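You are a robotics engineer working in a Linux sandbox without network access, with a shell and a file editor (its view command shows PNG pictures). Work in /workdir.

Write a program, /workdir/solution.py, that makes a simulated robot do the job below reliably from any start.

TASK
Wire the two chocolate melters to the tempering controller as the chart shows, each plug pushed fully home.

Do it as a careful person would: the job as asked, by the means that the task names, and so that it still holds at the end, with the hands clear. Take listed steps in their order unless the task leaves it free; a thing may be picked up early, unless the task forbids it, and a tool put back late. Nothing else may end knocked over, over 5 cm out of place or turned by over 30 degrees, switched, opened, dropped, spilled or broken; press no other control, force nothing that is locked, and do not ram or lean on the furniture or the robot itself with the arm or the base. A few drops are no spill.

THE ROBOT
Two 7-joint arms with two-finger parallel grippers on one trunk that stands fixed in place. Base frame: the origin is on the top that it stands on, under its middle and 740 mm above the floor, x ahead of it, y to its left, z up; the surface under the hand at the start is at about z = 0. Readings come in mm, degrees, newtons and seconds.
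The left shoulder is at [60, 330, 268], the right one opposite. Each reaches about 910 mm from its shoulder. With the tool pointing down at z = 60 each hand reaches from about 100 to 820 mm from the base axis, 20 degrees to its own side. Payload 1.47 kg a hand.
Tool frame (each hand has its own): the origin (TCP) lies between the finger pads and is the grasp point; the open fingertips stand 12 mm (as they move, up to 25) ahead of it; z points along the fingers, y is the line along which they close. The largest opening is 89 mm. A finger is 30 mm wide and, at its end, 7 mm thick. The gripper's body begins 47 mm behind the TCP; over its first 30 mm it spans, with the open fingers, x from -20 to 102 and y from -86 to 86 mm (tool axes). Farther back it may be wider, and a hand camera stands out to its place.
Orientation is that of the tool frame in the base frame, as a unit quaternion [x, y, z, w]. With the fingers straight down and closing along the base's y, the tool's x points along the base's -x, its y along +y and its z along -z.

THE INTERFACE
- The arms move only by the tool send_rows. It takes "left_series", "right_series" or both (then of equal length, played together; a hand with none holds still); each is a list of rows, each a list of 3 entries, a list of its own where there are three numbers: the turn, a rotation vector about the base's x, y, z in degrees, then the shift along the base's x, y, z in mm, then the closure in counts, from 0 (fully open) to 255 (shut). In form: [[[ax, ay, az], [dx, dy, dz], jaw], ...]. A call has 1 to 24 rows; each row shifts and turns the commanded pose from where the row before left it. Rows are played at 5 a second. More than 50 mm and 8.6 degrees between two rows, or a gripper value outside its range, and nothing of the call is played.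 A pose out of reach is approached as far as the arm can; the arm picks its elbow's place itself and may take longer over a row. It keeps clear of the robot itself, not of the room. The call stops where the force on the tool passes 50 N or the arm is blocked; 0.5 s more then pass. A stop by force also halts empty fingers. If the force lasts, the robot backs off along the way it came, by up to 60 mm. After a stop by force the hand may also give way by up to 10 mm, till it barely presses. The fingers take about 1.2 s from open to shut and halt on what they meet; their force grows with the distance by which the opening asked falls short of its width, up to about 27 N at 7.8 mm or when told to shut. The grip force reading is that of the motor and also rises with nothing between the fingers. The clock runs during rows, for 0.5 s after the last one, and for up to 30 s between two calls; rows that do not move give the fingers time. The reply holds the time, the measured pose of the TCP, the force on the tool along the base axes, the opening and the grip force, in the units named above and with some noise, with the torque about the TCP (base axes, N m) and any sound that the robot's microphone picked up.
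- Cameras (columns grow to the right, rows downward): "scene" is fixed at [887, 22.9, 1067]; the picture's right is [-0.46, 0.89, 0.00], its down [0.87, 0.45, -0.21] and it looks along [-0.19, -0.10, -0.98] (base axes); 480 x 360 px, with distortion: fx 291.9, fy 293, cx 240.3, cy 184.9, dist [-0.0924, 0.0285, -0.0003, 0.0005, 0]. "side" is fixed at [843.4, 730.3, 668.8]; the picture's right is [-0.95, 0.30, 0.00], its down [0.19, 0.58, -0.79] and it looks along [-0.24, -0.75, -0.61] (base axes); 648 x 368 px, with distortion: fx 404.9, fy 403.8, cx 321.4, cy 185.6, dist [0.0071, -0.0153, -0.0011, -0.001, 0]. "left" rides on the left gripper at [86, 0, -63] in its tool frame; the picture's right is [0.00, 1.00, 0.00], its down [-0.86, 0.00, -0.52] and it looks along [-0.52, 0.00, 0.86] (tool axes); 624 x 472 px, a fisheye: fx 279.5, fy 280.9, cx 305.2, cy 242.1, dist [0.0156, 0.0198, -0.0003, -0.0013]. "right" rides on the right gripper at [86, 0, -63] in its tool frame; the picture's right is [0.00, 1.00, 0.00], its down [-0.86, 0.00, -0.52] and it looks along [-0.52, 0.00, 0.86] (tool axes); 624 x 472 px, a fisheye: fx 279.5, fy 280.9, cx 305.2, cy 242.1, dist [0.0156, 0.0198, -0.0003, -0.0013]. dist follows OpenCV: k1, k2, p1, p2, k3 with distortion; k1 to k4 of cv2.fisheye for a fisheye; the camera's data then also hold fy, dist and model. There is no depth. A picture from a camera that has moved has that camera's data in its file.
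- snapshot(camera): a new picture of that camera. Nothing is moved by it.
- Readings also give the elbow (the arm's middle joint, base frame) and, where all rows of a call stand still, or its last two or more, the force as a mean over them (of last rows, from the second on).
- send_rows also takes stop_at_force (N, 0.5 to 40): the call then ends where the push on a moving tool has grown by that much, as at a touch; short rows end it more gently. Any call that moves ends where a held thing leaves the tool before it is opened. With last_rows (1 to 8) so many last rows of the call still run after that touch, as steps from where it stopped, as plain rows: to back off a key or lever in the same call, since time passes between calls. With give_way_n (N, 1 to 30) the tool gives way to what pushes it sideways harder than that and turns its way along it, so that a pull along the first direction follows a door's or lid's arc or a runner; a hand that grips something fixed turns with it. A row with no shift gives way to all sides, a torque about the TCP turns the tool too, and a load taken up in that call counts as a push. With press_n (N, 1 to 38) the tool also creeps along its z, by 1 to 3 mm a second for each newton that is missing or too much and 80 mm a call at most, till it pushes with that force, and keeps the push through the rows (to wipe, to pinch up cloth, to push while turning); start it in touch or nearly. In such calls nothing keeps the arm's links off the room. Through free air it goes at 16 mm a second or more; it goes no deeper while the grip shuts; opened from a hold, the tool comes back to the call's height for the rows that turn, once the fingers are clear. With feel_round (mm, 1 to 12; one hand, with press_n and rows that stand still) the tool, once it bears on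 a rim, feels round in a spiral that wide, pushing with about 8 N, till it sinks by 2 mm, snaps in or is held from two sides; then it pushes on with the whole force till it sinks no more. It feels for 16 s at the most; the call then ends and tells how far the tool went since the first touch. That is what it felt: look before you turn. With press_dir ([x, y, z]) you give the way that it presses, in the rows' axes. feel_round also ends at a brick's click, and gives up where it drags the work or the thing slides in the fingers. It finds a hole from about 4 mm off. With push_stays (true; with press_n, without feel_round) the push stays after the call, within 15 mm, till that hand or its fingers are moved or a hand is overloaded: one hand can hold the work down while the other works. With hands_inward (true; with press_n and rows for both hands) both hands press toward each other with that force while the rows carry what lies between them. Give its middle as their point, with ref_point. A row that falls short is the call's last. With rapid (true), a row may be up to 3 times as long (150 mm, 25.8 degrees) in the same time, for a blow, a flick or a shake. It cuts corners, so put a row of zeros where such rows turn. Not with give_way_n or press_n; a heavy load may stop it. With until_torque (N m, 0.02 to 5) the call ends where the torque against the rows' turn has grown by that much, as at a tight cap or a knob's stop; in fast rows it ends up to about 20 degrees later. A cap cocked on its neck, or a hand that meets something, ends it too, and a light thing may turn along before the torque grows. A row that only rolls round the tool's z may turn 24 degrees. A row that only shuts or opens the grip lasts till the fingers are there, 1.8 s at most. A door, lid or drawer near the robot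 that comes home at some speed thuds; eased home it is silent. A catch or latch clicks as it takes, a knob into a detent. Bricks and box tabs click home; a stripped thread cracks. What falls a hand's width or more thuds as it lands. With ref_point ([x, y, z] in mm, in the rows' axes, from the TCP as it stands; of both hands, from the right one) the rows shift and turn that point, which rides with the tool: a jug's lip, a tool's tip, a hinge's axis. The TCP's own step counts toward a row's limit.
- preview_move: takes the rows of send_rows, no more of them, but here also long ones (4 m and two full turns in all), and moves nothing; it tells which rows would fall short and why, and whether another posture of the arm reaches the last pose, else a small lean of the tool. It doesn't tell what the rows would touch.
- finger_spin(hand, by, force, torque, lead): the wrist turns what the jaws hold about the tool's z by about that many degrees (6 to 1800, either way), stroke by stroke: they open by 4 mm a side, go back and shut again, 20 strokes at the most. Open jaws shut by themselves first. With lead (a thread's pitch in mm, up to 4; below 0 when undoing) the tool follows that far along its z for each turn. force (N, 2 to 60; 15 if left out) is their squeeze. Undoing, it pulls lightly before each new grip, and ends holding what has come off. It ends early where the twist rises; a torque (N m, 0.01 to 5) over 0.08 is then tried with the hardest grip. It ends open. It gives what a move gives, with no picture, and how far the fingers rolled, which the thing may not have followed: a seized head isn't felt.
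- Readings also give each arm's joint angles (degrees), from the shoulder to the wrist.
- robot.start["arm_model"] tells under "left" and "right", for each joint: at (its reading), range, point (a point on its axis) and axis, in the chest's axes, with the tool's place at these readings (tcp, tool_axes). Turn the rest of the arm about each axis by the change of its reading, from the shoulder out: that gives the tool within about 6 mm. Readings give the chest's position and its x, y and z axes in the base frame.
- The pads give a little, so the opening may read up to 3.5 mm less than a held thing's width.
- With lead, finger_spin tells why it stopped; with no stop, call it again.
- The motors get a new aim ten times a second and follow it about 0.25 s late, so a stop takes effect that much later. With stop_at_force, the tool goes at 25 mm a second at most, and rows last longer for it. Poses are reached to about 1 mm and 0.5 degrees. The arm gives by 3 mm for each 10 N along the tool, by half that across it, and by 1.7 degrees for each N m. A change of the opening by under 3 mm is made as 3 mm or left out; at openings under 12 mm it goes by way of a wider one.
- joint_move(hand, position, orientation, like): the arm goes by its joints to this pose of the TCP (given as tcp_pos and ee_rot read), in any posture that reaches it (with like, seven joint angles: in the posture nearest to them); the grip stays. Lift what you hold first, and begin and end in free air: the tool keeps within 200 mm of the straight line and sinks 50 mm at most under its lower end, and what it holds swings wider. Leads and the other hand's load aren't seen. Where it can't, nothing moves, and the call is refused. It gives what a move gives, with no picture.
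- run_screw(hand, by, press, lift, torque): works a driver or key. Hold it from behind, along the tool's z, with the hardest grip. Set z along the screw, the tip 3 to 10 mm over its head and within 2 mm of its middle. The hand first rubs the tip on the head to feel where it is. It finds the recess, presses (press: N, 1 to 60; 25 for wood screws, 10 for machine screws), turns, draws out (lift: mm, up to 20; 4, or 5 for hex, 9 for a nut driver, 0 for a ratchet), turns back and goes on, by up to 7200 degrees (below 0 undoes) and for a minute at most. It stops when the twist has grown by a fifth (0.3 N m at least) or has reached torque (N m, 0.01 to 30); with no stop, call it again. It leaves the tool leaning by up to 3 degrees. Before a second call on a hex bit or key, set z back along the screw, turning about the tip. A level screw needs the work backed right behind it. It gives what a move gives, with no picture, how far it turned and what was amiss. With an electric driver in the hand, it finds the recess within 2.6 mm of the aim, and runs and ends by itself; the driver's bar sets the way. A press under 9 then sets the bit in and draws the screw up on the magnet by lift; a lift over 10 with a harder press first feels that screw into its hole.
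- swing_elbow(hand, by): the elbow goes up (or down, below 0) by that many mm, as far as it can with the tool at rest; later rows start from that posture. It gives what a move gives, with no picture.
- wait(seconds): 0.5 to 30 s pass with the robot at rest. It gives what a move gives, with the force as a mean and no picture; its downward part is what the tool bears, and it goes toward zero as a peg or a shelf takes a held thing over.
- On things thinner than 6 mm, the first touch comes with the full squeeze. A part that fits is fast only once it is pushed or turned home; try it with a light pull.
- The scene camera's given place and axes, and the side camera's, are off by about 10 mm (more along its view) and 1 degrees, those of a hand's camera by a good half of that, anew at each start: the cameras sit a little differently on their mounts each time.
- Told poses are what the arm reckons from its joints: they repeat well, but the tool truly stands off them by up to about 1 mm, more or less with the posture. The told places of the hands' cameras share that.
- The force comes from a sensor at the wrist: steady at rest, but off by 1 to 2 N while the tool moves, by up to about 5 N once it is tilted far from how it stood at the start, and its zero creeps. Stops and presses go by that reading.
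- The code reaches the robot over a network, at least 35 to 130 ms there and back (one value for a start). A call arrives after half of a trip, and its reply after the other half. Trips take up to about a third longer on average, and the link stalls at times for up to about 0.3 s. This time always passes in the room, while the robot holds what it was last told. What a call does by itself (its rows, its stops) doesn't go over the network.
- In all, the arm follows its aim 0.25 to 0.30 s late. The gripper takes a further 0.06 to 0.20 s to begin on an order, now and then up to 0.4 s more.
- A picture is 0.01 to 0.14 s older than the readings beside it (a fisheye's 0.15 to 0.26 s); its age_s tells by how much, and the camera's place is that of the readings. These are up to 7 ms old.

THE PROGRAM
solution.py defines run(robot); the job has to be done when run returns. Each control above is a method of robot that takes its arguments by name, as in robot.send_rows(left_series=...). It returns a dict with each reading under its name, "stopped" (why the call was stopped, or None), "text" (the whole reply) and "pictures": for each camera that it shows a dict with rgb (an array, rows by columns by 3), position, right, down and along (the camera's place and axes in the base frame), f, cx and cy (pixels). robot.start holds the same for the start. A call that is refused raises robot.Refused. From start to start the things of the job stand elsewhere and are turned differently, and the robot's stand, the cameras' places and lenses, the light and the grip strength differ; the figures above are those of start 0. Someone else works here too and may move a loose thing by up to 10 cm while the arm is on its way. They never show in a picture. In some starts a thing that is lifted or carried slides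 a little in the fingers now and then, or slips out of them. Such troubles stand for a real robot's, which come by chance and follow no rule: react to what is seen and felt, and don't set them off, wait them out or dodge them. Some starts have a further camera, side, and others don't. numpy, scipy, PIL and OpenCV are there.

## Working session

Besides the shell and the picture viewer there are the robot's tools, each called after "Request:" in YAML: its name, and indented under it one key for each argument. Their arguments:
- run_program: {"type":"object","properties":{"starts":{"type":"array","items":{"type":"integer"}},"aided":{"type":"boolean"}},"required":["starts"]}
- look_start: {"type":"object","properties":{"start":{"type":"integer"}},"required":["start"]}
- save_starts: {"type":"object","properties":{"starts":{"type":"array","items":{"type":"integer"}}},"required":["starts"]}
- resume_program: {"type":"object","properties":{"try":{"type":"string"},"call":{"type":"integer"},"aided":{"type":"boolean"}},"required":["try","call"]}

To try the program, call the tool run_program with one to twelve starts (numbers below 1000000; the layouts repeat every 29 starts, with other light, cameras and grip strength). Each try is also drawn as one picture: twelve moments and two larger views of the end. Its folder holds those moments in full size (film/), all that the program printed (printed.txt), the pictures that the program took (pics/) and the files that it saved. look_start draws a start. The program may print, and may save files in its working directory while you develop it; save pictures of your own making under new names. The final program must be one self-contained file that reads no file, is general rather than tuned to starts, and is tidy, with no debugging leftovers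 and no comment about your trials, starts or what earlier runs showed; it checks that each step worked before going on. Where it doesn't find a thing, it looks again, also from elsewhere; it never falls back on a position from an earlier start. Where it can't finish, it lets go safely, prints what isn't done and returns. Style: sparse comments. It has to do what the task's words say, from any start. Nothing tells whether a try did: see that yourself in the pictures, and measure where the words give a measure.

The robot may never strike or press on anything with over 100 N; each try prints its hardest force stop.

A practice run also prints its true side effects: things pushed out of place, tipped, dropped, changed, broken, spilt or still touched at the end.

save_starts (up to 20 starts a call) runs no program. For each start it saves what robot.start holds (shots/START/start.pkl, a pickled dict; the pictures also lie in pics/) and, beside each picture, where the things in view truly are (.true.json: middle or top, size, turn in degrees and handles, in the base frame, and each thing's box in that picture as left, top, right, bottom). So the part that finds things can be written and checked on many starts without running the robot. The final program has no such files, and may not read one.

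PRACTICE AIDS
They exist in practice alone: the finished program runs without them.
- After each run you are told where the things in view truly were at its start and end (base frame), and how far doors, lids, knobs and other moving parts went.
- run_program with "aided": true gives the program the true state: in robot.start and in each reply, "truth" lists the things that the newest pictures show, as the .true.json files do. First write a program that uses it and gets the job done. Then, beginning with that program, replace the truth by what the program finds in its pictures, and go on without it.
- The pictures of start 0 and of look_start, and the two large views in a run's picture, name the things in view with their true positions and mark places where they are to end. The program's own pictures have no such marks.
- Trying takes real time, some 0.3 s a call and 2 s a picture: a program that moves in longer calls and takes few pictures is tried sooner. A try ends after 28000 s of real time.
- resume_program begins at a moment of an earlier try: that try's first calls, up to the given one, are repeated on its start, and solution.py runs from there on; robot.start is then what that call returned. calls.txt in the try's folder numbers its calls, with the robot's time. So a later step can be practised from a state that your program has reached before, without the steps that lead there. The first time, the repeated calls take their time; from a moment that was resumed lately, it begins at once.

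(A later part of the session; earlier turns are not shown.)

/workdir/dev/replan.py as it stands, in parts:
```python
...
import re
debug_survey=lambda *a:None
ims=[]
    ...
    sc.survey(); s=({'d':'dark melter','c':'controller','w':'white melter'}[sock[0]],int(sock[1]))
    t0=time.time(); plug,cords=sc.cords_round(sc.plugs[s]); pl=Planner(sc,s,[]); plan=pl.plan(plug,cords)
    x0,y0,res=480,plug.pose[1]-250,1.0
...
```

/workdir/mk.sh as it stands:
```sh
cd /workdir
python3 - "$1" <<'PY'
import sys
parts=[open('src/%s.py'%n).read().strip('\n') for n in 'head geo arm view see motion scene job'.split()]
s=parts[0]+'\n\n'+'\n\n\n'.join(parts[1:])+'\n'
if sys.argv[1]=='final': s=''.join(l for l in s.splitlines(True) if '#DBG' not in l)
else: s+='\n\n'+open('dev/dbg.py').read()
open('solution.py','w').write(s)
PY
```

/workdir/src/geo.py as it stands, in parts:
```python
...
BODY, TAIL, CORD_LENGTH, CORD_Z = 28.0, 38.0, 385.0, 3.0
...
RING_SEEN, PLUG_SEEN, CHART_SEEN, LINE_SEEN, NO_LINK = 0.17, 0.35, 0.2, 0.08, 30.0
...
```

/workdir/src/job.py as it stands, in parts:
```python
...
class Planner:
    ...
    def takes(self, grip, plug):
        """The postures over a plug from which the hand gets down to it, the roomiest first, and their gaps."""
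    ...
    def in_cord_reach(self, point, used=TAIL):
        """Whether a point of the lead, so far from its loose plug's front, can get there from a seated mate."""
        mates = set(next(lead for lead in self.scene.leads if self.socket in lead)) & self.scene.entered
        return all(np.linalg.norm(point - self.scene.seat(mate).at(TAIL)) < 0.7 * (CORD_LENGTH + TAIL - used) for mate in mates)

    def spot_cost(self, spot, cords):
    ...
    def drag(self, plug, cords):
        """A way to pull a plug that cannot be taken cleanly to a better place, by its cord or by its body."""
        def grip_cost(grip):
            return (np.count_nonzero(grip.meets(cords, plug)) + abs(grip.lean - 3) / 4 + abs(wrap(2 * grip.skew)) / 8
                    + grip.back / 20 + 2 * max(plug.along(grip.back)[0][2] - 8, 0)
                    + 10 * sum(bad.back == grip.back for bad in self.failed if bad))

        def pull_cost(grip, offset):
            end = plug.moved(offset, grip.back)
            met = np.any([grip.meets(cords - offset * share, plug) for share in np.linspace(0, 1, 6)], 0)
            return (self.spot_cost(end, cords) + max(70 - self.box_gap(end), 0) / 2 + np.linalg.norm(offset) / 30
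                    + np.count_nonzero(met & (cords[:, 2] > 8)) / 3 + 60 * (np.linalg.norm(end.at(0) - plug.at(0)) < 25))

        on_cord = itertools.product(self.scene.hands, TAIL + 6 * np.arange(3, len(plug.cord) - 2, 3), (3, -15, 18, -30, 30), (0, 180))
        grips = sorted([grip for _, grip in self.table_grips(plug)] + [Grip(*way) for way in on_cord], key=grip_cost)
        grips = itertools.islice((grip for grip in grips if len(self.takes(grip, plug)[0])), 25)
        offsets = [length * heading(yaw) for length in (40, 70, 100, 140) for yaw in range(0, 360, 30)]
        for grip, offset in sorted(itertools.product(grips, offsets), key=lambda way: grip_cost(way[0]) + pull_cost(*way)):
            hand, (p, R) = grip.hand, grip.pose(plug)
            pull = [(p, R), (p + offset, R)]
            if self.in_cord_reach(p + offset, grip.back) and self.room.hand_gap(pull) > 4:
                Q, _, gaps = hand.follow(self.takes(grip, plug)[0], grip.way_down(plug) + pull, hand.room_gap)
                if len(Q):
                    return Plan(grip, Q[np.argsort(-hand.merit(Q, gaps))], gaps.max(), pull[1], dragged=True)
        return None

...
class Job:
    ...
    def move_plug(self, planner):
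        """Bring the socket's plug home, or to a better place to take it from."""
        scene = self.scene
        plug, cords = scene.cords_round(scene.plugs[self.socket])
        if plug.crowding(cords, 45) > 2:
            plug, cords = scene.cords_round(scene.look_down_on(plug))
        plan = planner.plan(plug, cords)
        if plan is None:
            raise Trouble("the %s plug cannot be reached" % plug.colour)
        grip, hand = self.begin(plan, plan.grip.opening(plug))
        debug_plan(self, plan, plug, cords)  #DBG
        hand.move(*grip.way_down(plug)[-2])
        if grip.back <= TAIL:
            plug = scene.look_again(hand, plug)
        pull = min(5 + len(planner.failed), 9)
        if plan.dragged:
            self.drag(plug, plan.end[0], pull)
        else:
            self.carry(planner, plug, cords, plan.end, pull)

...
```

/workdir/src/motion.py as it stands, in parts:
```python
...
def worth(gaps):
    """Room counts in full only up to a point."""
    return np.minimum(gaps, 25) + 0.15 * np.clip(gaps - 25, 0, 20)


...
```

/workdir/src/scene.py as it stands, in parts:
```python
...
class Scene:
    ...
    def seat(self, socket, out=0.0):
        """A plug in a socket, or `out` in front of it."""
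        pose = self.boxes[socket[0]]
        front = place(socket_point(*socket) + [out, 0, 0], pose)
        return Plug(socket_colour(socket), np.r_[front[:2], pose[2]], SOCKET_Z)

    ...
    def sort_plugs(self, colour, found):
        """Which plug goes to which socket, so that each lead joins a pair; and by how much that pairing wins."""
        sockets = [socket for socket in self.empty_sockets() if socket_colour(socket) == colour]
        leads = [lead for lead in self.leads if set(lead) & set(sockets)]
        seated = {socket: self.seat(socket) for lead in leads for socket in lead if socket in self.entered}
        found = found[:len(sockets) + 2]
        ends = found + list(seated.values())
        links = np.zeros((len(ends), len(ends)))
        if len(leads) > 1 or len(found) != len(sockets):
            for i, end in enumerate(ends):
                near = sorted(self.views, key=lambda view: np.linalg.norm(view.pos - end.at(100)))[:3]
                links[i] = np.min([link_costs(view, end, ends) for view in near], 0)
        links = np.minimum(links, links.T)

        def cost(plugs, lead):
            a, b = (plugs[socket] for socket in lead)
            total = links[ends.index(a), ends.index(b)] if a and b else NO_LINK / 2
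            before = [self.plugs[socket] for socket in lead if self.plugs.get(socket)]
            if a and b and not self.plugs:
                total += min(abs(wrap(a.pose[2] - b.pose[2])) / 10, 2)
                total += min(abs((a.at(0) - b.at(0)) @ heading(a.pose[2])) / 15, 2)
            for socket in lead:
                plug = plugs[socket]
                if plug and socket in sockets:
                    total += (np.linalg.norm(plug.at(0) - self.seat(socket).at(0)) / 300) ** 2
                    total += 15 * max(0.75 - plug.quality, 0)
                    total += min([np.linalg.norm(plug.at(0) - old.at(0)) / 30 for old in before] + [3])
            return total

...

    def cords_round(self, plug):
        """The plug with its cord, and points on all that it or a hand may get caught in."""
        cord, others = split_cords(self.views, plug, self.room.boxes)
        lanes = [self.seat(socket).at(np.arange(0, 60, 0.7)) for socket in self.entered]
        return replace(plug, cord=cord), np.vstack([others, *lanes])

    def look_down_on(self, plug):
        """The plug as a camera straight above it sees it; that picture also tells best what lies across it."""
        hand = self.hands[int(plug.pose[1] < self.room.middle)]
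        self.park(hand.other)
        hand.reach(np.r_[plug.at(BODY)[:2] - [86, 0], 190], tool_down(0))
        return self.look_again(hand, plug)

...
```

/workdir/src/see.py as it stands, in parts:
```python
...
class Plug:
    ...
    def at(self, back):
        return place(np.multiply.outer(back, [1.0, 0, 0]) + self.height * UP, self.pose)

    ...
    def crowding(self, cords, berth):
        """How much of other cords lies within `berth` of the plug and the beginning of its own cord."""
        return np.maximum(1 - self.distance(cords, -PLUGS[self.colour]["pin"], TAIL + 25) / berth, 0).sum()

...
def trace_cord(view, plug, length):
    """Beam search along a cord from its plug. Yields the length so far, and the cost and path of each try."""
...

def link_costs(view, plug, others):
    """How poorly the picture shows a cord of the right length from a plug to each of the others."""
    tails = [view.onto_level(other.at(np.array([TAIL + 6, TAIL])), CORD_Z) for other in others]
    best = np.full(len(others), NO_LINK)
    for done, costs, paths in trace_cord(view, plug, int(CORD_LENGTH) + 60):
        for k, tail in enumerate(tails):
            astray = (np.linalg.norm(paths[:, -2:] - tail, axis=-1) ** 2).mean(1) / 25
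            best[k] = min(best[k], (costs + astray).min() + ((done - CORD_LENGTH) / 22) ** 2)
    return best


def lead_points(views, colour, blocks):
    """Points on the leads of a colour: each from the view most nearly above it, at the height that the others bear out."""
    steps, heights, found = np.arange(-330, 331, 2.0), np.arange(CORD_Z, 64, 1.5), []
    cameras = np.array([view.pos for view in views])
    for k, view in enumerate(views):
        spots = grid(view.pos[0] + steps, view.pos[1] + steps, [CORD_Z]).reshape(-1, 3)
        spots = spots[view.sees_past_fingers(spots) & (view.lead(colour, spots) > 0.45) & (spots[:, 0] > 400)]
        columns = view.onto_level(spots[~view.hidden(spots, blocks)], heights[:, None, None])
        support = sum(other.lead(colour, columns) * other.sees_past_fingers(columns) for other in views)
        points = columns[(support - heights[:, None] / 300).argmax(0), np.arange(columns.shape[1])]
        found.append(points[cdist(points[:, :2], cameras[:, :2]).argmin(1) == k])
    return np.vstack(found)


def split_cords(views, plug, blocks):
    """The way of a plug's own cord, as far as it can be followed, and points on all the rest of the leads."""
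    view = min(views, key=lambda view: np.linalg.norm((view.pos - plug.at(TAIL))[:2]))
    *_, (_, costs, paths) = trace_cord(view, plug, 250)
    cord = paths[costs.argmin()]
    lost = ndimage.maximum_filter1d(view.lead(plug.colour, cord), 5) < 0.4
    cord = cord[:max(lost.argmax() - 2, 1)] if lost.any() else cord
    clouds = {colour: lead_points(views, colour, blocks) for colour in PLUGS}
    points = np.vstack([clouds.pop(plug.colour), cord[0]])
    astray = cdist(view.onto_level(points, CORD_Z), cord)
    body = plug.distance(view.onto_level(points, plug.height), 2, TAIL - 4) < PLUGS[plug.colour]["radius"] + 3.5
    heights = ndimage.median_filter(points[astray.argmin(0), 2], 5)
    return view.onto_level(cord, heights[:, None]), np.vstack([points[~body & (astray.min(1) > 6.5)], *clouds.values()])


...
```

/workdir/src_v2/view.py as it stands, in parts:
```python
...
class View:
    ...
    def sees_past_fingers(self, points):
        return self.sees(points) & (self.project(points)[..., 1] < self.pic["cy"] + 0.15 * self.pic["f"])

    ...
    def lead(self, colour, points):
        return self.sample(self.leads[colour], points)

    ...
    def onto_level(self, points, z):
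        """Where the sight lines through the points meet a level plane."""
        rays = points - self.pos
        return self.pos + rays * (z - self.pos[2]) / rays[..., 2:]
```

View /workdir/tmp/m.png

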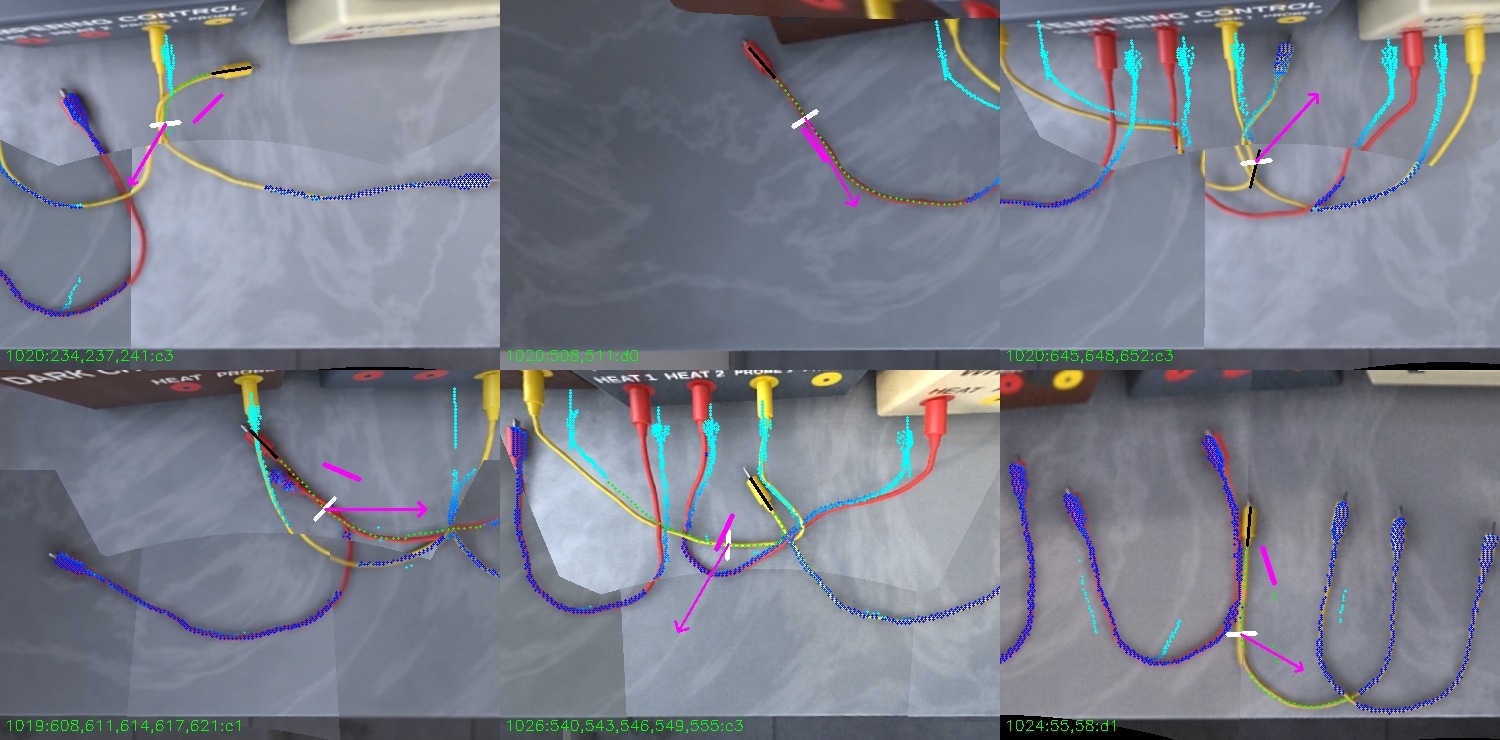

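```bash
cd /workdir; cat > tmp/ed.py <<'E'
def sub(f,a,b,n=1):
    s=open(f).read(); assert s.count(a)>=1,(f,a); open(f,'w').write(s.replace(a,b) if n==0 else s.replace(a,b,n))
def cut(f,a,b,new):
    s=open(f).read(); i=s.index(a); j=s.index(b,i) if b else len(s); open(f,'w').write(s[:i]+new+s[j:])
H,G,V,A,M,J,S,C=['/workdir/src/%s.py'%n for n in 'head geo view arm motion job see scene'.split()]
E
python3 - <<'E'
exec(open('/workdir/tmp/ed.py').read())
cut(S,'def link_costs(','def lead_points(','''def links(view, plug, others):
    """For each of the others: how poorly the picture shows a cord of the right length to it, and that cord's way."""
    tails = [view.onto_level(other.at(np.array([TAIL + 6, TAIL])), CORD_Z) for other in others]
    for done, costs, paths in trace_cord(view, plug, int(CORD_LENGTH) + 60):
        if done <= 130:
            best = [(NO_LINK, paths[costs.argmin()])] * len(others)
            continue
        for k, tail in enumerate(tails):
            astray = (np.linalg.norm(paths[:, -2:] - tail, axis=-1) ** 2).mean(1) / 25
            totals = costs + astray + ((done - CORD_LENGTH) / 22) ** 2
            if totals.min() < best[k][0]:
                best[k] = totals.min(), paths[totals.argmin()]
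    return best


''')
sub(S,'''    cameras = np.array([view.pos for view in views])
    for k, view in enumerate(views):
''','''    for k, view in enumerate(views):
''')
sub(S,'''        found.append(points[cdist(points[:, :2], cameras[:, :2]).argmin(1) == k])
''','''        ranges = [np.linalg.norm((points - other.pos)[:, :2], axis=1) + 999 * ~other.sees_past_fingers(points) for other in views]
        found.append(points[np.argmin(ranges, 0) == k])
''')
cut(S,'def split_cords(','    lost = ','''def split_cords(views, plug, mate, blocks):
    """The way of a plug's own cord, as far as it can be followed, and points on all the rest of the leads."""
    near = sorted(views, key=lambda view: np.linalg.norm((view.pos - plug.at(TAIL))[:2]))[:4]
    _, cord, view = min((links(view, plug, [mate or plug])[0] + (view,) for view in near), key=lambda link: link[0])
    cord = cord[:42]
''')
sub(C,'''        links = np.zeros((len(ends), len(ends)))
''','''        doubts = np.zeros((len(ends), len(ends)))
''')
sub(C,'''                links[i] = np.min([link_costs(view, end, ends) for view in near], 0)
        links = np.minimum(links, links.T)
''','''                doubts[i] = np.min([[link[0] for link in links(view, end, ends)] for view in near], 0)
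        doubts = np.minimum(doubts, doubts.T)
''')
sub(C,"total = links[ends.index(a)","total = doubts[ends.index(a)")
sub(C,'''    def cords_round(self, plug):
        """The plug with its cord, and points on all that it or a hand may get caught in."""
        cord, others = split_cords(self.views, plug, self.room.boxes)
''','''    def mate(self, socket):
        return next(b for lead in self.leads for a, b in (lead, lead[::-1]) if a == socket)

    def cords_round(self, socket):
        """The socket's plug with its cord, and points on all that it or a hand may get caught in."""
        plug, mate = self.plugs[socket], self.mate(socket)
        cord, others = split_cords(self.views, plug, self.seat(mate) if mate in self.entered else self.plugs[mate], self.room.boxes)
''')
sub(J,'''        plug, cords = scene.cords_round(scene.plugs[self.socket])
        if plug.crowding(cords, 45) > 2:
            plug, cords = scene.cords_round(scene.look_down_on(plug))
''','''        plug, cords = scene.cords_round(self.socket)
        if plug.crowding(cords, 45) > 2:
            scene.plugs[self.socket] = scene.look_down_on(plug)
            plug, cords = scene.cords_round(self.socket)
''')
sub(J,'''        mates = set(next(lead for lead in self.scene.leads if self.socket in lead)) & self.scene.entered
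        return all(np.linalg.norm(point - self.scene.seat(mate).at(TAIL)) < 0.7 * (CORD_LENGTH + TAIL - used) for mate in mates)
''','''        mate = self.scene.mate(self.socket)
        span = np.linalg.norm(point - self.scene.seat(mate).at(TAIL))
        return mate not in self.scene.entered or span < 0.7 * (CORD_LENGTH + TAIL - used)
''')
sub(J,'''        for grip, offset in sorted(itertools.product(grips, offsets), key=lambda way: grip_cost(way[0]) + pull_cost(*way)):
''','''        costs = {grip: grip_cost(grip) - worth(self.takes(grip, plug)[1].max()) / 2 for grip in grips}
        for grip, offset in sorted(itertools.product(costs, offsets), key=lambda way: costs[way[0]] + pull_cost(*way)):
''')
sub('/workdir/dev/replan.py','sc.cords_round(sc.plugs[s])','sc.cords_round(s)')
sub('/workdir/dev/replan.py','debug_survey=lambda *a:None','debug_survey=lambda *a:None; debug=print')
E
bash mk.sh dev; cd tmp;  rm -f m.png; export OMP_NUM_THREADS=1 OPENBLAS_NUM_THREADS=1; python3 ../dev/replan.py 020_start1020:234,237,241:c3 020_start1020:508,511:d0 020_start1020:645,648,652:c3 020_start1019:608,611,614,617,621:c1 020_start1026:540,543,546,549,555:c3 020_start1024:55,58:d1; rm -f debug.txt
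```

```text
  sorted red 4 of 4 [17.8 23.2 23.4] [89, 94, 91, 92]
  sorted yellow 4 of 2 [12.9 21.  28.3] [85, 89, 35, 38]
020_start1020:234,237,241:c3 [547.  81. -80.] 42 right 146.0 18 180 gap 7 meets 0 True [70.  0.  0.] 11s
  box moved controller [446.8 -37.6   4.9] [445.5 -38.5   4. ]
  sorted red 1 of 1 [ 7.2 15.   inf] [88]
  sorted yellow 2 of 1 [14.2 15.  15.5] [84, 50]
020_start1020:508,511:d0 [ 529. -391.   40.] 42 right 92.0 3 0 gap 64 meets 0 True [87. 50.  0.] 6s
  sorted red 1 of 1 [ 7.2 15.   inf] [87]
  sorted yellow 3 of 1 [13.1 14.3 16.8] [85, 68, 38]
020_start1020:645,648,652:c3 [667.   7. 165.] 1 right 14 -18 180 gap 7 meets 27 True [-35.  61.   0.] 7s
  sorted red 3 of 3 [20.4 23.  24.9] [82, 91, 91]
  sorted yellow 2 of 1 [14.8 15.  43.2] [73, 35]
020_start1019:608,611,614,617,621:c1 [ 540. -103.   45.] 42 right 110.0 3 0 gap 77 meets 1 True [  0. 100.   0.] 9s
  sorted red 2 of 1 [ 7.8 15.  41.9] [96, 43]
  sorted yellow 2 of 2 [10.4 15.  18.1] [87, 83]
020_start1026:540,543,546,549,555:c3 [588. -17.  34.] 42 left 236.0 18 0 gap 41 meets 0 True [ 70. 121.   0.] 10s
  sorted red 4 of 4 [16.8 22.7 23.4] [82, 81, 83, 85]
  sorted yellow 4 of 4 [17.3 23.2 23.4] [87, 86, 87, 91]
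020_start1024:55,58:d1 [617.  98.  -3.] 42 right 74.0 30 180 gap 12 meets 22 True [35. 61.  0.] 8s
```

View /workdir/tmp/m.png

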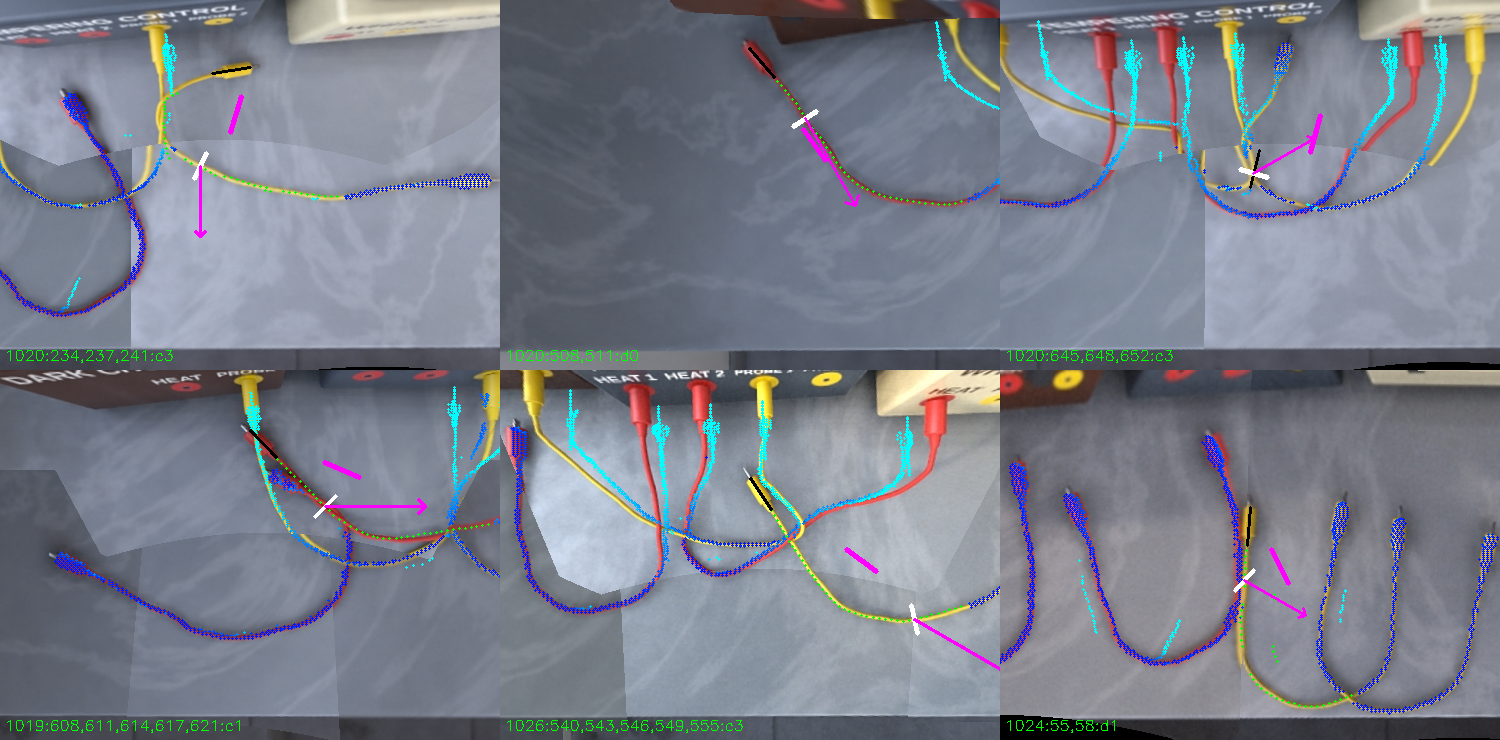

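```bash
cd /workdir; ls; wc -l src/*.py; cat mk.sh; cat src/head.py src/geo.py src/arm.py
```

```text
dev
mk.sh
pics
runs
shots
solution.py
src
src_old
src_v1
src_v2
start0
tmp
  101 src/arm.py
   95 src/geo.py
   12 src/head.py
  591 src/job.py
  222 src/motion.py
  234 src/scene.py
  364 src/see.py
   79 src/view.py
 1698 total
cd /workdir
python3 - "$1" <<'PY'
import sys
parts=[open('src/%s.py'%n).read().strip('\n') for n in 'head geo arm view see motion scene job'.split()]
s=parts[0]+'\n\n'+'\n\n\n'.join(parts[1:])+'\n'
if sys.argv[1]=='final': s=''.join(l for l in s.splitlines(True) if '#DBG' not in l)
else: s+='\n\n'+open('dev/dbg.py').read()
open('solution.py','w').write(s)
PY
import collections
import functools
import itertools
from dataclasses import dataclass, replace

import cv2
import numpy as np
from scipy import ndimage
from scipy.optimize import least_squares
from scipy.spatial.distance import cdist
from scipy.spatial.transform import Rotation

# ---------------------------------------------------------------- the things, in mm

SOCKET_Z, RING_RADIUS = 45.0, 12.15
# all from the box's middle: sockets along the face, the face, the sides, and the back rim that a hand may press on
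MELTER = dict(colours=("red", "yellow"), depth=80, width=95, rim=66, height=129)
BOXES = {"controller": dict(sockets=(-78, -26, 26, 78), colours=("red", "red", "yellow", "yellow"),
                            depth=70, width=110, rim=45, height=103),
         "dark melter": dict(MELTER, sockets=(12, 64)),
         "white melter": dict(MELTER, sockets=(-64, -12))}
PLUGS = {"red": dict(radius=7.5, pin=9.5, cord=4.5), "yellow": dict(radius=6.25, pin=14.0, cord=3.5)}
BODY, TAIL, CORD_LENGTH, CORD_Z = 28.0, 38.0, 385.0, 3.0
CHART_LEAN, CHART_DOT_DROP = 20.0, 123.0
# the sockets as the chart draws them, and how far from its middle
CHART_DOTS = {("dark melter", 0): -171, ("dark melter", 1): -121, ("controller", 0): -67, ("controller", 1): -23,
              ("controller", 2): 21, ("controller", 3): 63, ("white melter", 0): 119, ("white melter", 1): 168}
RING_SEEN, PLUG_SEEN, CHART_SEEN, LINE_SEEN, NO_LINK = 0.17, 0.35, 0.2, 0.08, 30.0
WALL_DISTANCE, LEAST_GAP, GOOD_GAP = 620.0, 7.0, 15.0
FINGER_REACH, FINGER_HALF_WIDTH = 25.0, 15.0
CARRY_Z, CLEAR_Z = 68.0, 215.0
HOLD_FORCE, FULL_PUSH = 33.0, 44.0      # newtons
UP = np.array([0.0, 0.0, 1.0])


# ---------------------------------------------------------------- geometry

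def turn(vec):
    return Rotation.from_rotvec(vec).as_matrix()


def turn_between(R0, R1):
    return Rotation.from_matrix(R1 @ np.swapaxes(R0, -1, -2)).as_rotvec()


def tool_down(yaw, lean=0.0, roll=0.0):
    """Fingers down, camera toward `yaw`; lean tips the wrist to the camera's side, roll to the right of it."""
    return Rotation.from_euler("ZYX", [yaw, lean, 180 + roll], degrees=True).as_matrix()


def heading(yaw):
    return np.array([np.cos(np.radians(yaw)), np.sin(np.radians(yaw)), 0.0])


def bearing(vec):
    return np.degrees(np.arctan2(vec[1], vec[0]))


def wrap(degrees):
    return (degrees + 180) % 360 - 180


def grid(*axes):
    return np.stack(np.meshgrid(*axes, indexing="ij"), -1).astype(float)


def place(points, pose):
    """Points of a thing's own frame in the base frame, for one pose (x, y, yaw) or a stack of them."""
    points, pose = np.asarray(points, float), np.asarray(pose, float)
    x, y, yaw = np.moveaxis(pose.reshape(pose.shape[:-1] + (1,) * (points.ndim - 1) + (3,)), -1, 0)
    c, s = np.cos(np.radians(yaw)), np.sin(np.radians(yaw))
    a, b, z = np.moveaxis(points, -1, 0)
    return np.stack([x + c * a - s * b, y + s * a + c * b, z + 0 * x], -1)


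def climb(score, pose, step, rounds):
    """The best pose near a guess, by ever finer grids."""
    offsets = grid(*[np.arange(-3, 4)] * 3).reshape(-1, 3)
    for k in range(rounds):
        poses = pose + offsets * step / 2 ** k
        scores = score(poses)
        pose = poses[scores.argmax()]
    return pose, scores.max()


def block(pose, centre, half, lean=0.0):
    """A cuboid (centre, axes, half sizes) given in the frame of a thing."""
    return place(centre, pose), Rotation.from_euler("ZY", [pose[2], lean], degrees=True).as_matrix(), np.array(half)


def block_gaps(points, blocks):
    """Distance of each point from the nearest of the blocks, below zero inside it."""
    gaps = np.full(points.shape[:-1], np.inf)
    for centre, axes, half in blocks:
        out = np.abs((points - centre) @ axes) - half
        gaps = np.minimum(gaps, np.linalg.norm(np.maximum(out, 0), axis=-1) + np.minimum(out.max(-1), 0))
    return gaps


def pose_steps(p0, R0, p1, R1, mm=40.0, degrees=8.0):
    vec = turn_between(R0, R1)
    n = int(max(1, np.ceil(np.linalg.norm(p1 - p0) / mm), np.ceil(np.degrees(np.linalg.norm(vec)) / degrees)))
    return [(p0 + (p1 - p0) * k / n, turn(vec * k / n) @ R0) for k in range(1, n + 1)]


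def along_path(poses):
    return poses[:1] + [step for a, b in zip(poses, poses[1:]) for step in pose_steps(*a, *b, 30, 12)]
# ---------------------------------------------------------------- arm model

ARM_LENGTH, WRIST_BACK = 722.0, 247.0
# link, centre (ahead, inward, up from the shoulder, arm upright and folded), radius
LINK_BALLS = np.array([
    [0, 0, 0, 0, 52], [0, 0, 45, 0, 50],
    [1, 0, 85, 0, 46], [1, 0, 85, 45, 46], [1, 0, 85, 90, 48], [1, 0, 85, 130, 50],
    [1, 0, 45, 130, 52], [1, 0, 0, 50, 50], [1, 0, 0, 90, 52], [1, 0, 0, 130, 52],
    [1, 0, 0, 170, 52], [1, 0, 0, 210, 52],
    [2, 10, -20, 245, 55], [2, 30, -45, 270, 55], [2, 52, -50, 293, 52],
    [3, 52, 10, 293, 50], [3, 52, 55, 293, 50], [3, 95, 55, 285, 52], [3, 130, 35, 255, 54],
    [3, 130, 10, 210, 52], [3, 130, 0, 165, 48], [3, 130, 0, 120, 46],
    [4, 130, 0, 80, 46], [4, 130, -30, 40, 44], [4, 130, -50, -5, 42], [4, 130, -50, -50, 44],
    [5, 130, 0, -50, 46], [5, 130, 35, -50, 44], [5, 170, 0, -50, 48], [5, 206, 0, -35, 48],
    [5, 206, 0, -80, 46], [5, 206, 0, -125, 44]], float)
UPPER_ARM = np.count_nonzero(LINK_BALLS[:, 0] < 2)
# centre in the tool frame, radius
HAND_BALLS = np.array([[0, 0, -140, 48], [0, 22, -90, 38], [0, -22, -90, 38], [0, 52, -60, 24], [0, -52, -60, 24],
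                       [95, 0, -85, 26], [60, 0, -115, 22], [-42, 0, -108, 28], [0, 0, 0, 28]], float)
# the hand more closely, as points on its outline; each part is given by x from, x to, half of y, z from, z to
HAND_PARTS = [(-15, 15, 22, -10, 25), (-15, 15, 40, -35, -10), (-20, 20, 66, -77, -47), (-34, 34, 56, -120, -80),
              (-42, 42, 54, -190, -120), (-60, -35, 20, -130, -86), (78, 116, 20, -105, -68)]
HAND_POINTS = np.vstack([grid([x0, x1], np.linspace(-y, y, 5), np.linspace(z0, z1, 5)).reshape(-1, 3)
                         for x0, x1, y, z0, z1 in HAND_PARTS])


class Arm:
    """Kinematics and a hull of balls, for many postures (rows of Q, radians) at once."""

    def __init__(self, start, side):
        model, chest = start["arm_model"][side], np.array(start["chest position"])
        self.inward = 1.0 if side == "right" else -1.0
        self.at = np.radians(model["at"])
        self.low, self.high = np.radians(np.array(model["range"]) + [3, -3]).T
        self.points = np.array(model["point"]) + chest
        self.axes = np.array(model["axis"]) / np.linalg.norm(model["axis"], axis=1)[:, None]
        self.cross = np.cross(np.eye(3), self.axes[:, None])
        self.tcp = np.array(model["tcp"]) + chest
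        self.tool = Rotation.from_matrix(np.array(model["tool_axes"]).T).as_matrix()
        link = LINK_BALLS[:, 0].astype(int)
        R, t = self.links(np.radians([[0, 0, 0, 180, 0, 0, 0]]))
        centres = self.points[1] + LINK_BALLS[:, 1:4] * [1, self.inward, 1]
        centres = np.einsum("nji,nj->ni", R[0, link], centres - t[0, link])
        self.centres = np.vstack([centres, self.tcp + HAND_BALLS[:, :3] @ self.tool.T])
        self.link = np.r_[link, [6] * len(HAND_BALLS)]
        self.radii = np.r_[LINK_BALLS[:, 4], HAND_BALLS[:, 3]]

    def links(self, Q):
        angle = (Q - self.at)[..., None, None]
        R = np.eye(3) + np.sin(angle) * self.cross + (1 - np.cos(angle)) * (self.cross @ self.cross)
        t = self.points - np.einsum("nkij,kj->nki", R, self.points)
        for i in range(1, 7):
            t[:, i] = np.einsum("nij,nj->ni", R[:, i - 1], t[:, i]) + t[:, i - 1]
            R[:, i] = R[:, i - 1] @ R[:, i]
        return R, t

    def pose(self, q):
        R, t = self.links(q[None])
        return R[0, 6] @ self.tcp + t[0, 6], R[0, 6] @ self.tool

    def balls(self, Q):
        R, t = self.links(Q)
        return np.einsum("nkij,kj->nki", R[:, self.link], self.centres) + t[:, self.link]

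    def rates(self, R, t, tcp):
        """How each joint shifts (m) and turns the tool, per radian."""
        axes = np.einsum("nkij,kj->nki", R, self.axes)
        lever = (tcp[:, None] - np.einsum("nkij,kj->nki", R, self.points) - t) / 1000
        return np.concatenate([np.cross(axes, lever), axes], 2)

    def give(self, q):
        """The matrix that turns a force on the tool (N) into how far it gives (mm)."""
        shifts = self.rates(*self.links(q[None]), self.pose(q)[0][None])[0, :, :3]
        return 1.17 * shifts.T @ shifts + 0.23 * np.eye(3)

    def solve(self, Q, p, R, rounds=12):
        """Least joint motion to the pose, as the robot's own rows make it; also tells which got there."""
        for _ in range(rounds):
            Rl, tl = self.links(Q)
            tcp = Rl[:, 6] @ self.tcp + tl[:, 6]
            err = np.c_[(p - tcp) / 1000, turn_between(Rl[:, 6] @ self.tool, R)]
            there = (err ** 2).sum(1) < 1e-6
            if there.all():
                break
            Jt = self.rates(Rl, tl, tcp)
            step = (Jt @ np.linalg.solve(Jt.swapaxes(1, 2) @ Jt + 1e-5 * np.eye(6), err[..., None]))[..., 0]
            Q = np.clip(Q + step / np.maximum(1, np.abs(step).max(1, keepdims=True) / 0.35), self.low, self.high)
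        return Q, there

    def may_reach(self, p, R):
        """A quick bound: the wrist has to lie within the arm's length of the shoulder."""
        return np.linalg.norm(p - WRIST_BACK * R[:, 2] - self.points[1]) < ARM_LENGTH

    def postures(self, p, R, near):
        """Elbow-up postures for a pose, with the upper arm's bulge on either side."""
        if not self.may_reach(p, R):
            return np.zeros((0, 7))
        seeds = [[j1, j2, j3, 90, 0, 60, 0] for swing in range(-54, 101, 14)
                 for j1, j2, j3 in ((20 - swing, 40, swing), (200 - swing, -40, swing - 180))]
        Q, there = self.solve(np.vstack([np.radians(seeds), near]), p, R, 30)
        return Q[there & (Q[:, 0] > -1.1)]
```

```bash
cd /workdir; cat src/scene.py
```

```text
# ---------------------------------------------------------------- what is where

class Scene:
    """Looks with the hands' cameras and keeps track of the boxes and the plugs."""

    def __init__(self, hands, room):
        self.hands, self.room = hands, room
        self.boxes, self.views = {}, []
        self.leads = []     # pairs of sockets to be joined
        self.plugs = {}     # for each empty socket the loose plug that belongs in it
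        self.begun = set()  # sockets that a plug was put into
        self.entered = set()    # those in which it is seen
        self.home = set()   # those in which it is fully home

    def look_from(self, hand, p, R):
        try:
            hand.reach(p, R)
        except Trouble as trouble:
            debug("  no look:", trouble)  #DBG
            return []
        return [hand.look()]

    def park(self, hand):
        hand.reach([540, self.room.middle + hand.outward * 430, 330], tool_down(0))

    def seat(self, socket, out=0.0):
        """A plug in a socket, or `out` in front of it."""
        pose = self.boxes[socket[0]]
        front = place(socket_point(*socket) + [out, 0, 0], pose)
        return Plug(socket_colour(socket), np.r_[front[:2], pose[2]], SOCKET_Z)

    def blocks(self):
        return self.room.boxes + [block(self.seat(socket).pose, [22, 0, SOCKET_Z], [24, 7, 7]) for socket in self.entered]

    def chart_views(self):
        for x, y, z, yaw, lean in ((440, 260, 375, 25, 35), (480, 170, 400, 10, 30), (460, 340, 350, 40, 40)):
            for hand in self.hands:
                for view in self.look_from(hand, [x, hand.outward * y, z], tool_down(hand.outward * yaw, lean)):
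                    yield hand, view

    def table_views(self):
        """Rounds of pictures of the boxes' faces and of the table in front of them."""
        face = self.boxes["controller"][0] + BOXES["controller"]["depth"] if self.boxes else 510
        left, right = self.hands
        for x, z, lean, spots in ((125, 255, -4, ((left, 240), (right, -240))),
                                  (130, 220, -18, ((right, -400), (left, 70))),
                                  (130, 220, -18, ((left, 400), (right, -70))),
                                  (110, 190, 5, ((right, -180), (left, 180)))):
            yield [(hand, view) for hand, y in spots
                   for view in self.look_from(hand, [min(face + x, 660), self.room.middle + y, z], tool_down(0, lean))]

    def get_bearings(self):
        """Find the chart and the boxes, calibrate the cameras on the sockets, and read the wiring."""
        more_charts, charts, fits = self.chart_views(), [], []
        for hand, view in more_charts:
            charts.append((hand, view))
            fits.append(find_chart([view]))
            if len(fits) >= 2 and max(fit[1] for fit in fits) > CHART_SEEN:
                break
        else:
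            raise Trouble("the chart was not found")
        chart = max(fits, key=lambda fit: fit[1])[0]
        self.room.set_chart(chart, 6)

        shots = []
        for more in self.table_views():
            shots += more
            boxes = find_boxes([view for _, view in shots]) if shots else {}
            if len(boxes) == len(BOXES):
                break
        else:
            raise Trouble("the melters and the controller were not all found")
        self.boxes = boxes
        self.room.set_boxes(boxes)
        self.calibrate(shots)

        for hand, view in charts:
            view.set_mount(hand.mount)
        chart = find_chart([view for _, view in charts], chart)[0]
        self.room.set_chart(chart, 0)
        for _, view in itertools.chain(charts, more_charts):
            self.leads, clearness = read_chart(view, find_chart([view], chart)[0])
            if clearness > LINE_SEEN:
                debug("chart", chart, self.leads, clearness)  #DBG
                return
        self.leads = []
        raise Trouble("the chart could not be read")

    def calibrate(self, shots):
        face = self.boxes["controller"][0] + BOXES["controller"]["depth"]
        for hand in self.hands:
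            self.park(hand.other)
            for x, y, z, yaw, lean in ((130, 130, 230, 0, 0), (90, 210, 150, 45, 0), (90, 80, 150, -45, 0), (70, 130, 110, 0, 15)):
                p = [face + x, self.room.middle + hand.outward * y, z]
                shots += [(hand, view) for view in self.look_from(hand, p, tool_down(hand.outward * yaw, lean))]
        cameras = [[view for owner, view in shots if owner is hand] for hand in self.hands]
        for reach in (20, 6):
            sightings = sight_rings([view for _, view in shots], self.boxes, reach)
            self.boxes, mounts, errors = adjust(sightings, self.boxes, cameras)
        debug("calibrated", len(errors), np.median(errors), mounts, self.boxes)  #DBG
        if np.count_nonzero(errors < 2) < 16:
            raise Trouble("the sockets were not seen well enough")
        for hand, mount in zip(self.hands, mounts):
            hand.mount = mount
            hand.set_opening(26)
        self.room.set_boxes(self.boxes)

    def survey(self):
        """Look at the table afresh, and from elsewhere while something is missing or in doubt."""
        self.views, found = [], {colour: [] for colour in PLUGS}
        for shots in self.table_views():
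            views = [view for _, view in shots]
            self.views += views
            if not views:
                continue
            sure = self.locate_boxes()
            self.check_sockets()
            plugs = {}
            for colour in PLUGS:
                if any(socket_colour(socket) == colour for socket in self.empty_sockets()):
                    for view in views:
                        found[colour] += [(plug, np.linalg.norm(plug.at(0) - view.pos))
                                          for plug in find_plugs(view, colour, self.blocks(), view.pos, 350)]
                    ranges = dict(found[colour])
                    choice, margin = self.sort_plugs(colour, distinct(ranges, lambda p: p.quality - ranges[p] / 600))
                    plugs.update(choice)
                    sure &= margin > 2 and all(choice.values())
            if sure:
                break
        if not self.views:
            raise Trouble("the table could not be looked at")
        self.plugs = plugs
        debug_survey(self)  #DBG

    def locate_boxes(self):
        def sight(poses):
            sightings = sight_rings(self.views, poses, 12)
            return sightings, [name for name in BOXES if len({s[2] for s in sightings if s[1] == name}) < 2]

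        poses = self.boxes
        sightings, lost = sight(poses)
        if lost:
            poses = {**poses, **{name: pose for name, pose in find_boxes(self.views, poses).items() if name in lost}}
            sightings, lost = sight(poses)
        fitted = adjust(sightings, poses)[0] if sightings else {}
        for name, pose in fitted.items():
            points = [socket_point(name, index) for index in (0, -1)]
            if name not in lost and np.abs(place(points, pose) - place(points, self.boxes[name])).max() > 2:
                debug("  box moved", name, self.boxes[name], pose)  #DBG
                self.boxes[name] = pose
        self.room.set_boxes(self.boxes)
        return not any(socket[0] in lost for socket in self.empty_sockets())

    def check_sockets(self):
        self.entered = set()
        for socket in self.begun:
            seat = self.seat(socket)
            views = [view for view in self.views if view.sees_past_fingers(seat.at(np.array([10, 50]))).all()]
            views.sort(key=lambda view: np.linalg.norm(view.pos - seat.at(BODY)))
            outs = [out for out in (standing_out(view, seat) for view in views[:2]) if out is not None]
            if outs or not views:
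                self.entered.add(socket)
            if outs and min(outs) > 4.5:
                self.home.discard(socket)

    def empty_sockets(self):
        return [socket for lead in self.leads for socket in lead if socket not in self.entered]

    def sort_plugs(self, colour, found):
        """Which plug goes to which socket, so that each lead joins a pair; and by how much that pairing wins."""
        sockets = [socket for socket in self.empty_sockets() if socket_colour(socket) == colour]
        leads = [lead for lead in self.leads if set(lead) & set(sockets)]
        seated = {socket: self.seat(socket) for lead in leads for socket in lead if socket in self.entered}
        found = found[:len(sockets) + 2]
        ends = found + list(seated.values())
        doubts = np.zeros((len(ends), len(ends)))
        if len(leads) > 1 or len(found) != len(sockets):
            for i, end in enumerate(ends):
                near = sorted(self.views, key=lambda view: np.linalg.norm(view.pos - end.at(100)))[:3]
                doubts[i] = np.min([[link[0] for link in links(view, end, ends)] for view in near], 0)
        doubts = np.minimum(doubts, doubts.T)

        def cost(plugs, lead):
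            a, b = (plugs[socket] for socket in lead)
            total = doubts[ends.index(a), ends.index(b)] if a and b else NO_LINK / 2
            before = [self.plugs[socket] for socket in lead if self.plugs.get(socket)]
            if a and b and not self.plugs:
                total += min(abs(wrap(a.pose[2] - b.pose[2])) / 10, 2)
                total += min(abs((a.at(0) - b.at(0)) @ heading(a.pose[2])) / 15, 2)
            for socket in lead:
                plug = plugs[socket]
                if plug and socket in sockets:
                    total += (np.linalg.norm(plug.at(0) - self.seat(socket).at(0)) / 300) ** 2
                    total += 15 * max(0.75 - plug.quality, 0)
                    total += min([np.linalg.norm(plug.at(0) - old.at(0)) / 30 for old in before] + [3])
            return total

        pairings = {}
        for choice in itertools.permutations(found + [None] * min(len(sockets), 2 + len(sockets) - len(found)), len(sockets)):
            plugs = {**seated, **dict(zip(sockets, choice))}
            key = frozenset(frozenset(plugs[socket] for socket in lead) for lead in leads)
            total = sum(cost(plugs, lead) for lead in leads)
            if total < pairings.get(key, (np.inf,))[0]:
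                pairings[key] = total, dict(zip(sockets, choice))
        ranked = sorted(pairings.values(), key=lambda entry: entry[0]) + [(np.inf, None)]
        debug("  sorted", colour, len(found), "of", len(sockets), np.array([r[0] for r in ranked[:3]]), [int(100 * p.quality) for p in found])  #DBG
        return ranked[0][1], ranked[1][0] - ranked[0][0]

    def mate(self, socket):
        return next(b for lead in self.leads for a, b in (lead, lead[::-1]) if a == socket)

    def cords_round(self, socket):
        """The socket's plug with its cord, and points on all that it or a hand may get caught in."""
        plug, mate = self.plugs[socket], self.mate(socket)
        cord, others = split_cords(self.views, plug, self.seat(mate) if mate in self.entered else self.plugs[mate], self.room.boxes)
        lanes = [self.seat(socket).at(np.arange(0, 60, 0.7)) for socket in self.entered]
        return replace(plug, cord=cord), np.vstack([others, *lanes])

    def look_down_on(self, plug):
        """The plug as a camera straight above it sees it; that picture also tells best what lies across it."""
        hand = self.hands[int(plug.pose[1] < self.room.middle)]
        self.park(hand.other)
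        hand.reach(np.r_[plug.at(BODY)[:2] - [86, 0], 190], tool_down(0))
        return self.look_again(hand, plug)

    def look_again(self, hand, plug):
        """The plug as the hand above it sees it now."""
        view = hand.look()
        self.views.append(view)
        seen = refit_plug(view, plug.colour, fit_plug(view, plug.colour, plug.pose, plug.height, 2.4, 1)[0])
        debug_hover(self, plug, seen)  #DBG
        if seen.quality < 0.7 * PLUG_SEEN or np.linalg.norm(seen.at(BODY / 2) - plug.at(BODY / 2)) > 10:
            raise Trouble("the %s plug is not where it was" % plug.colour)
        return seen
```

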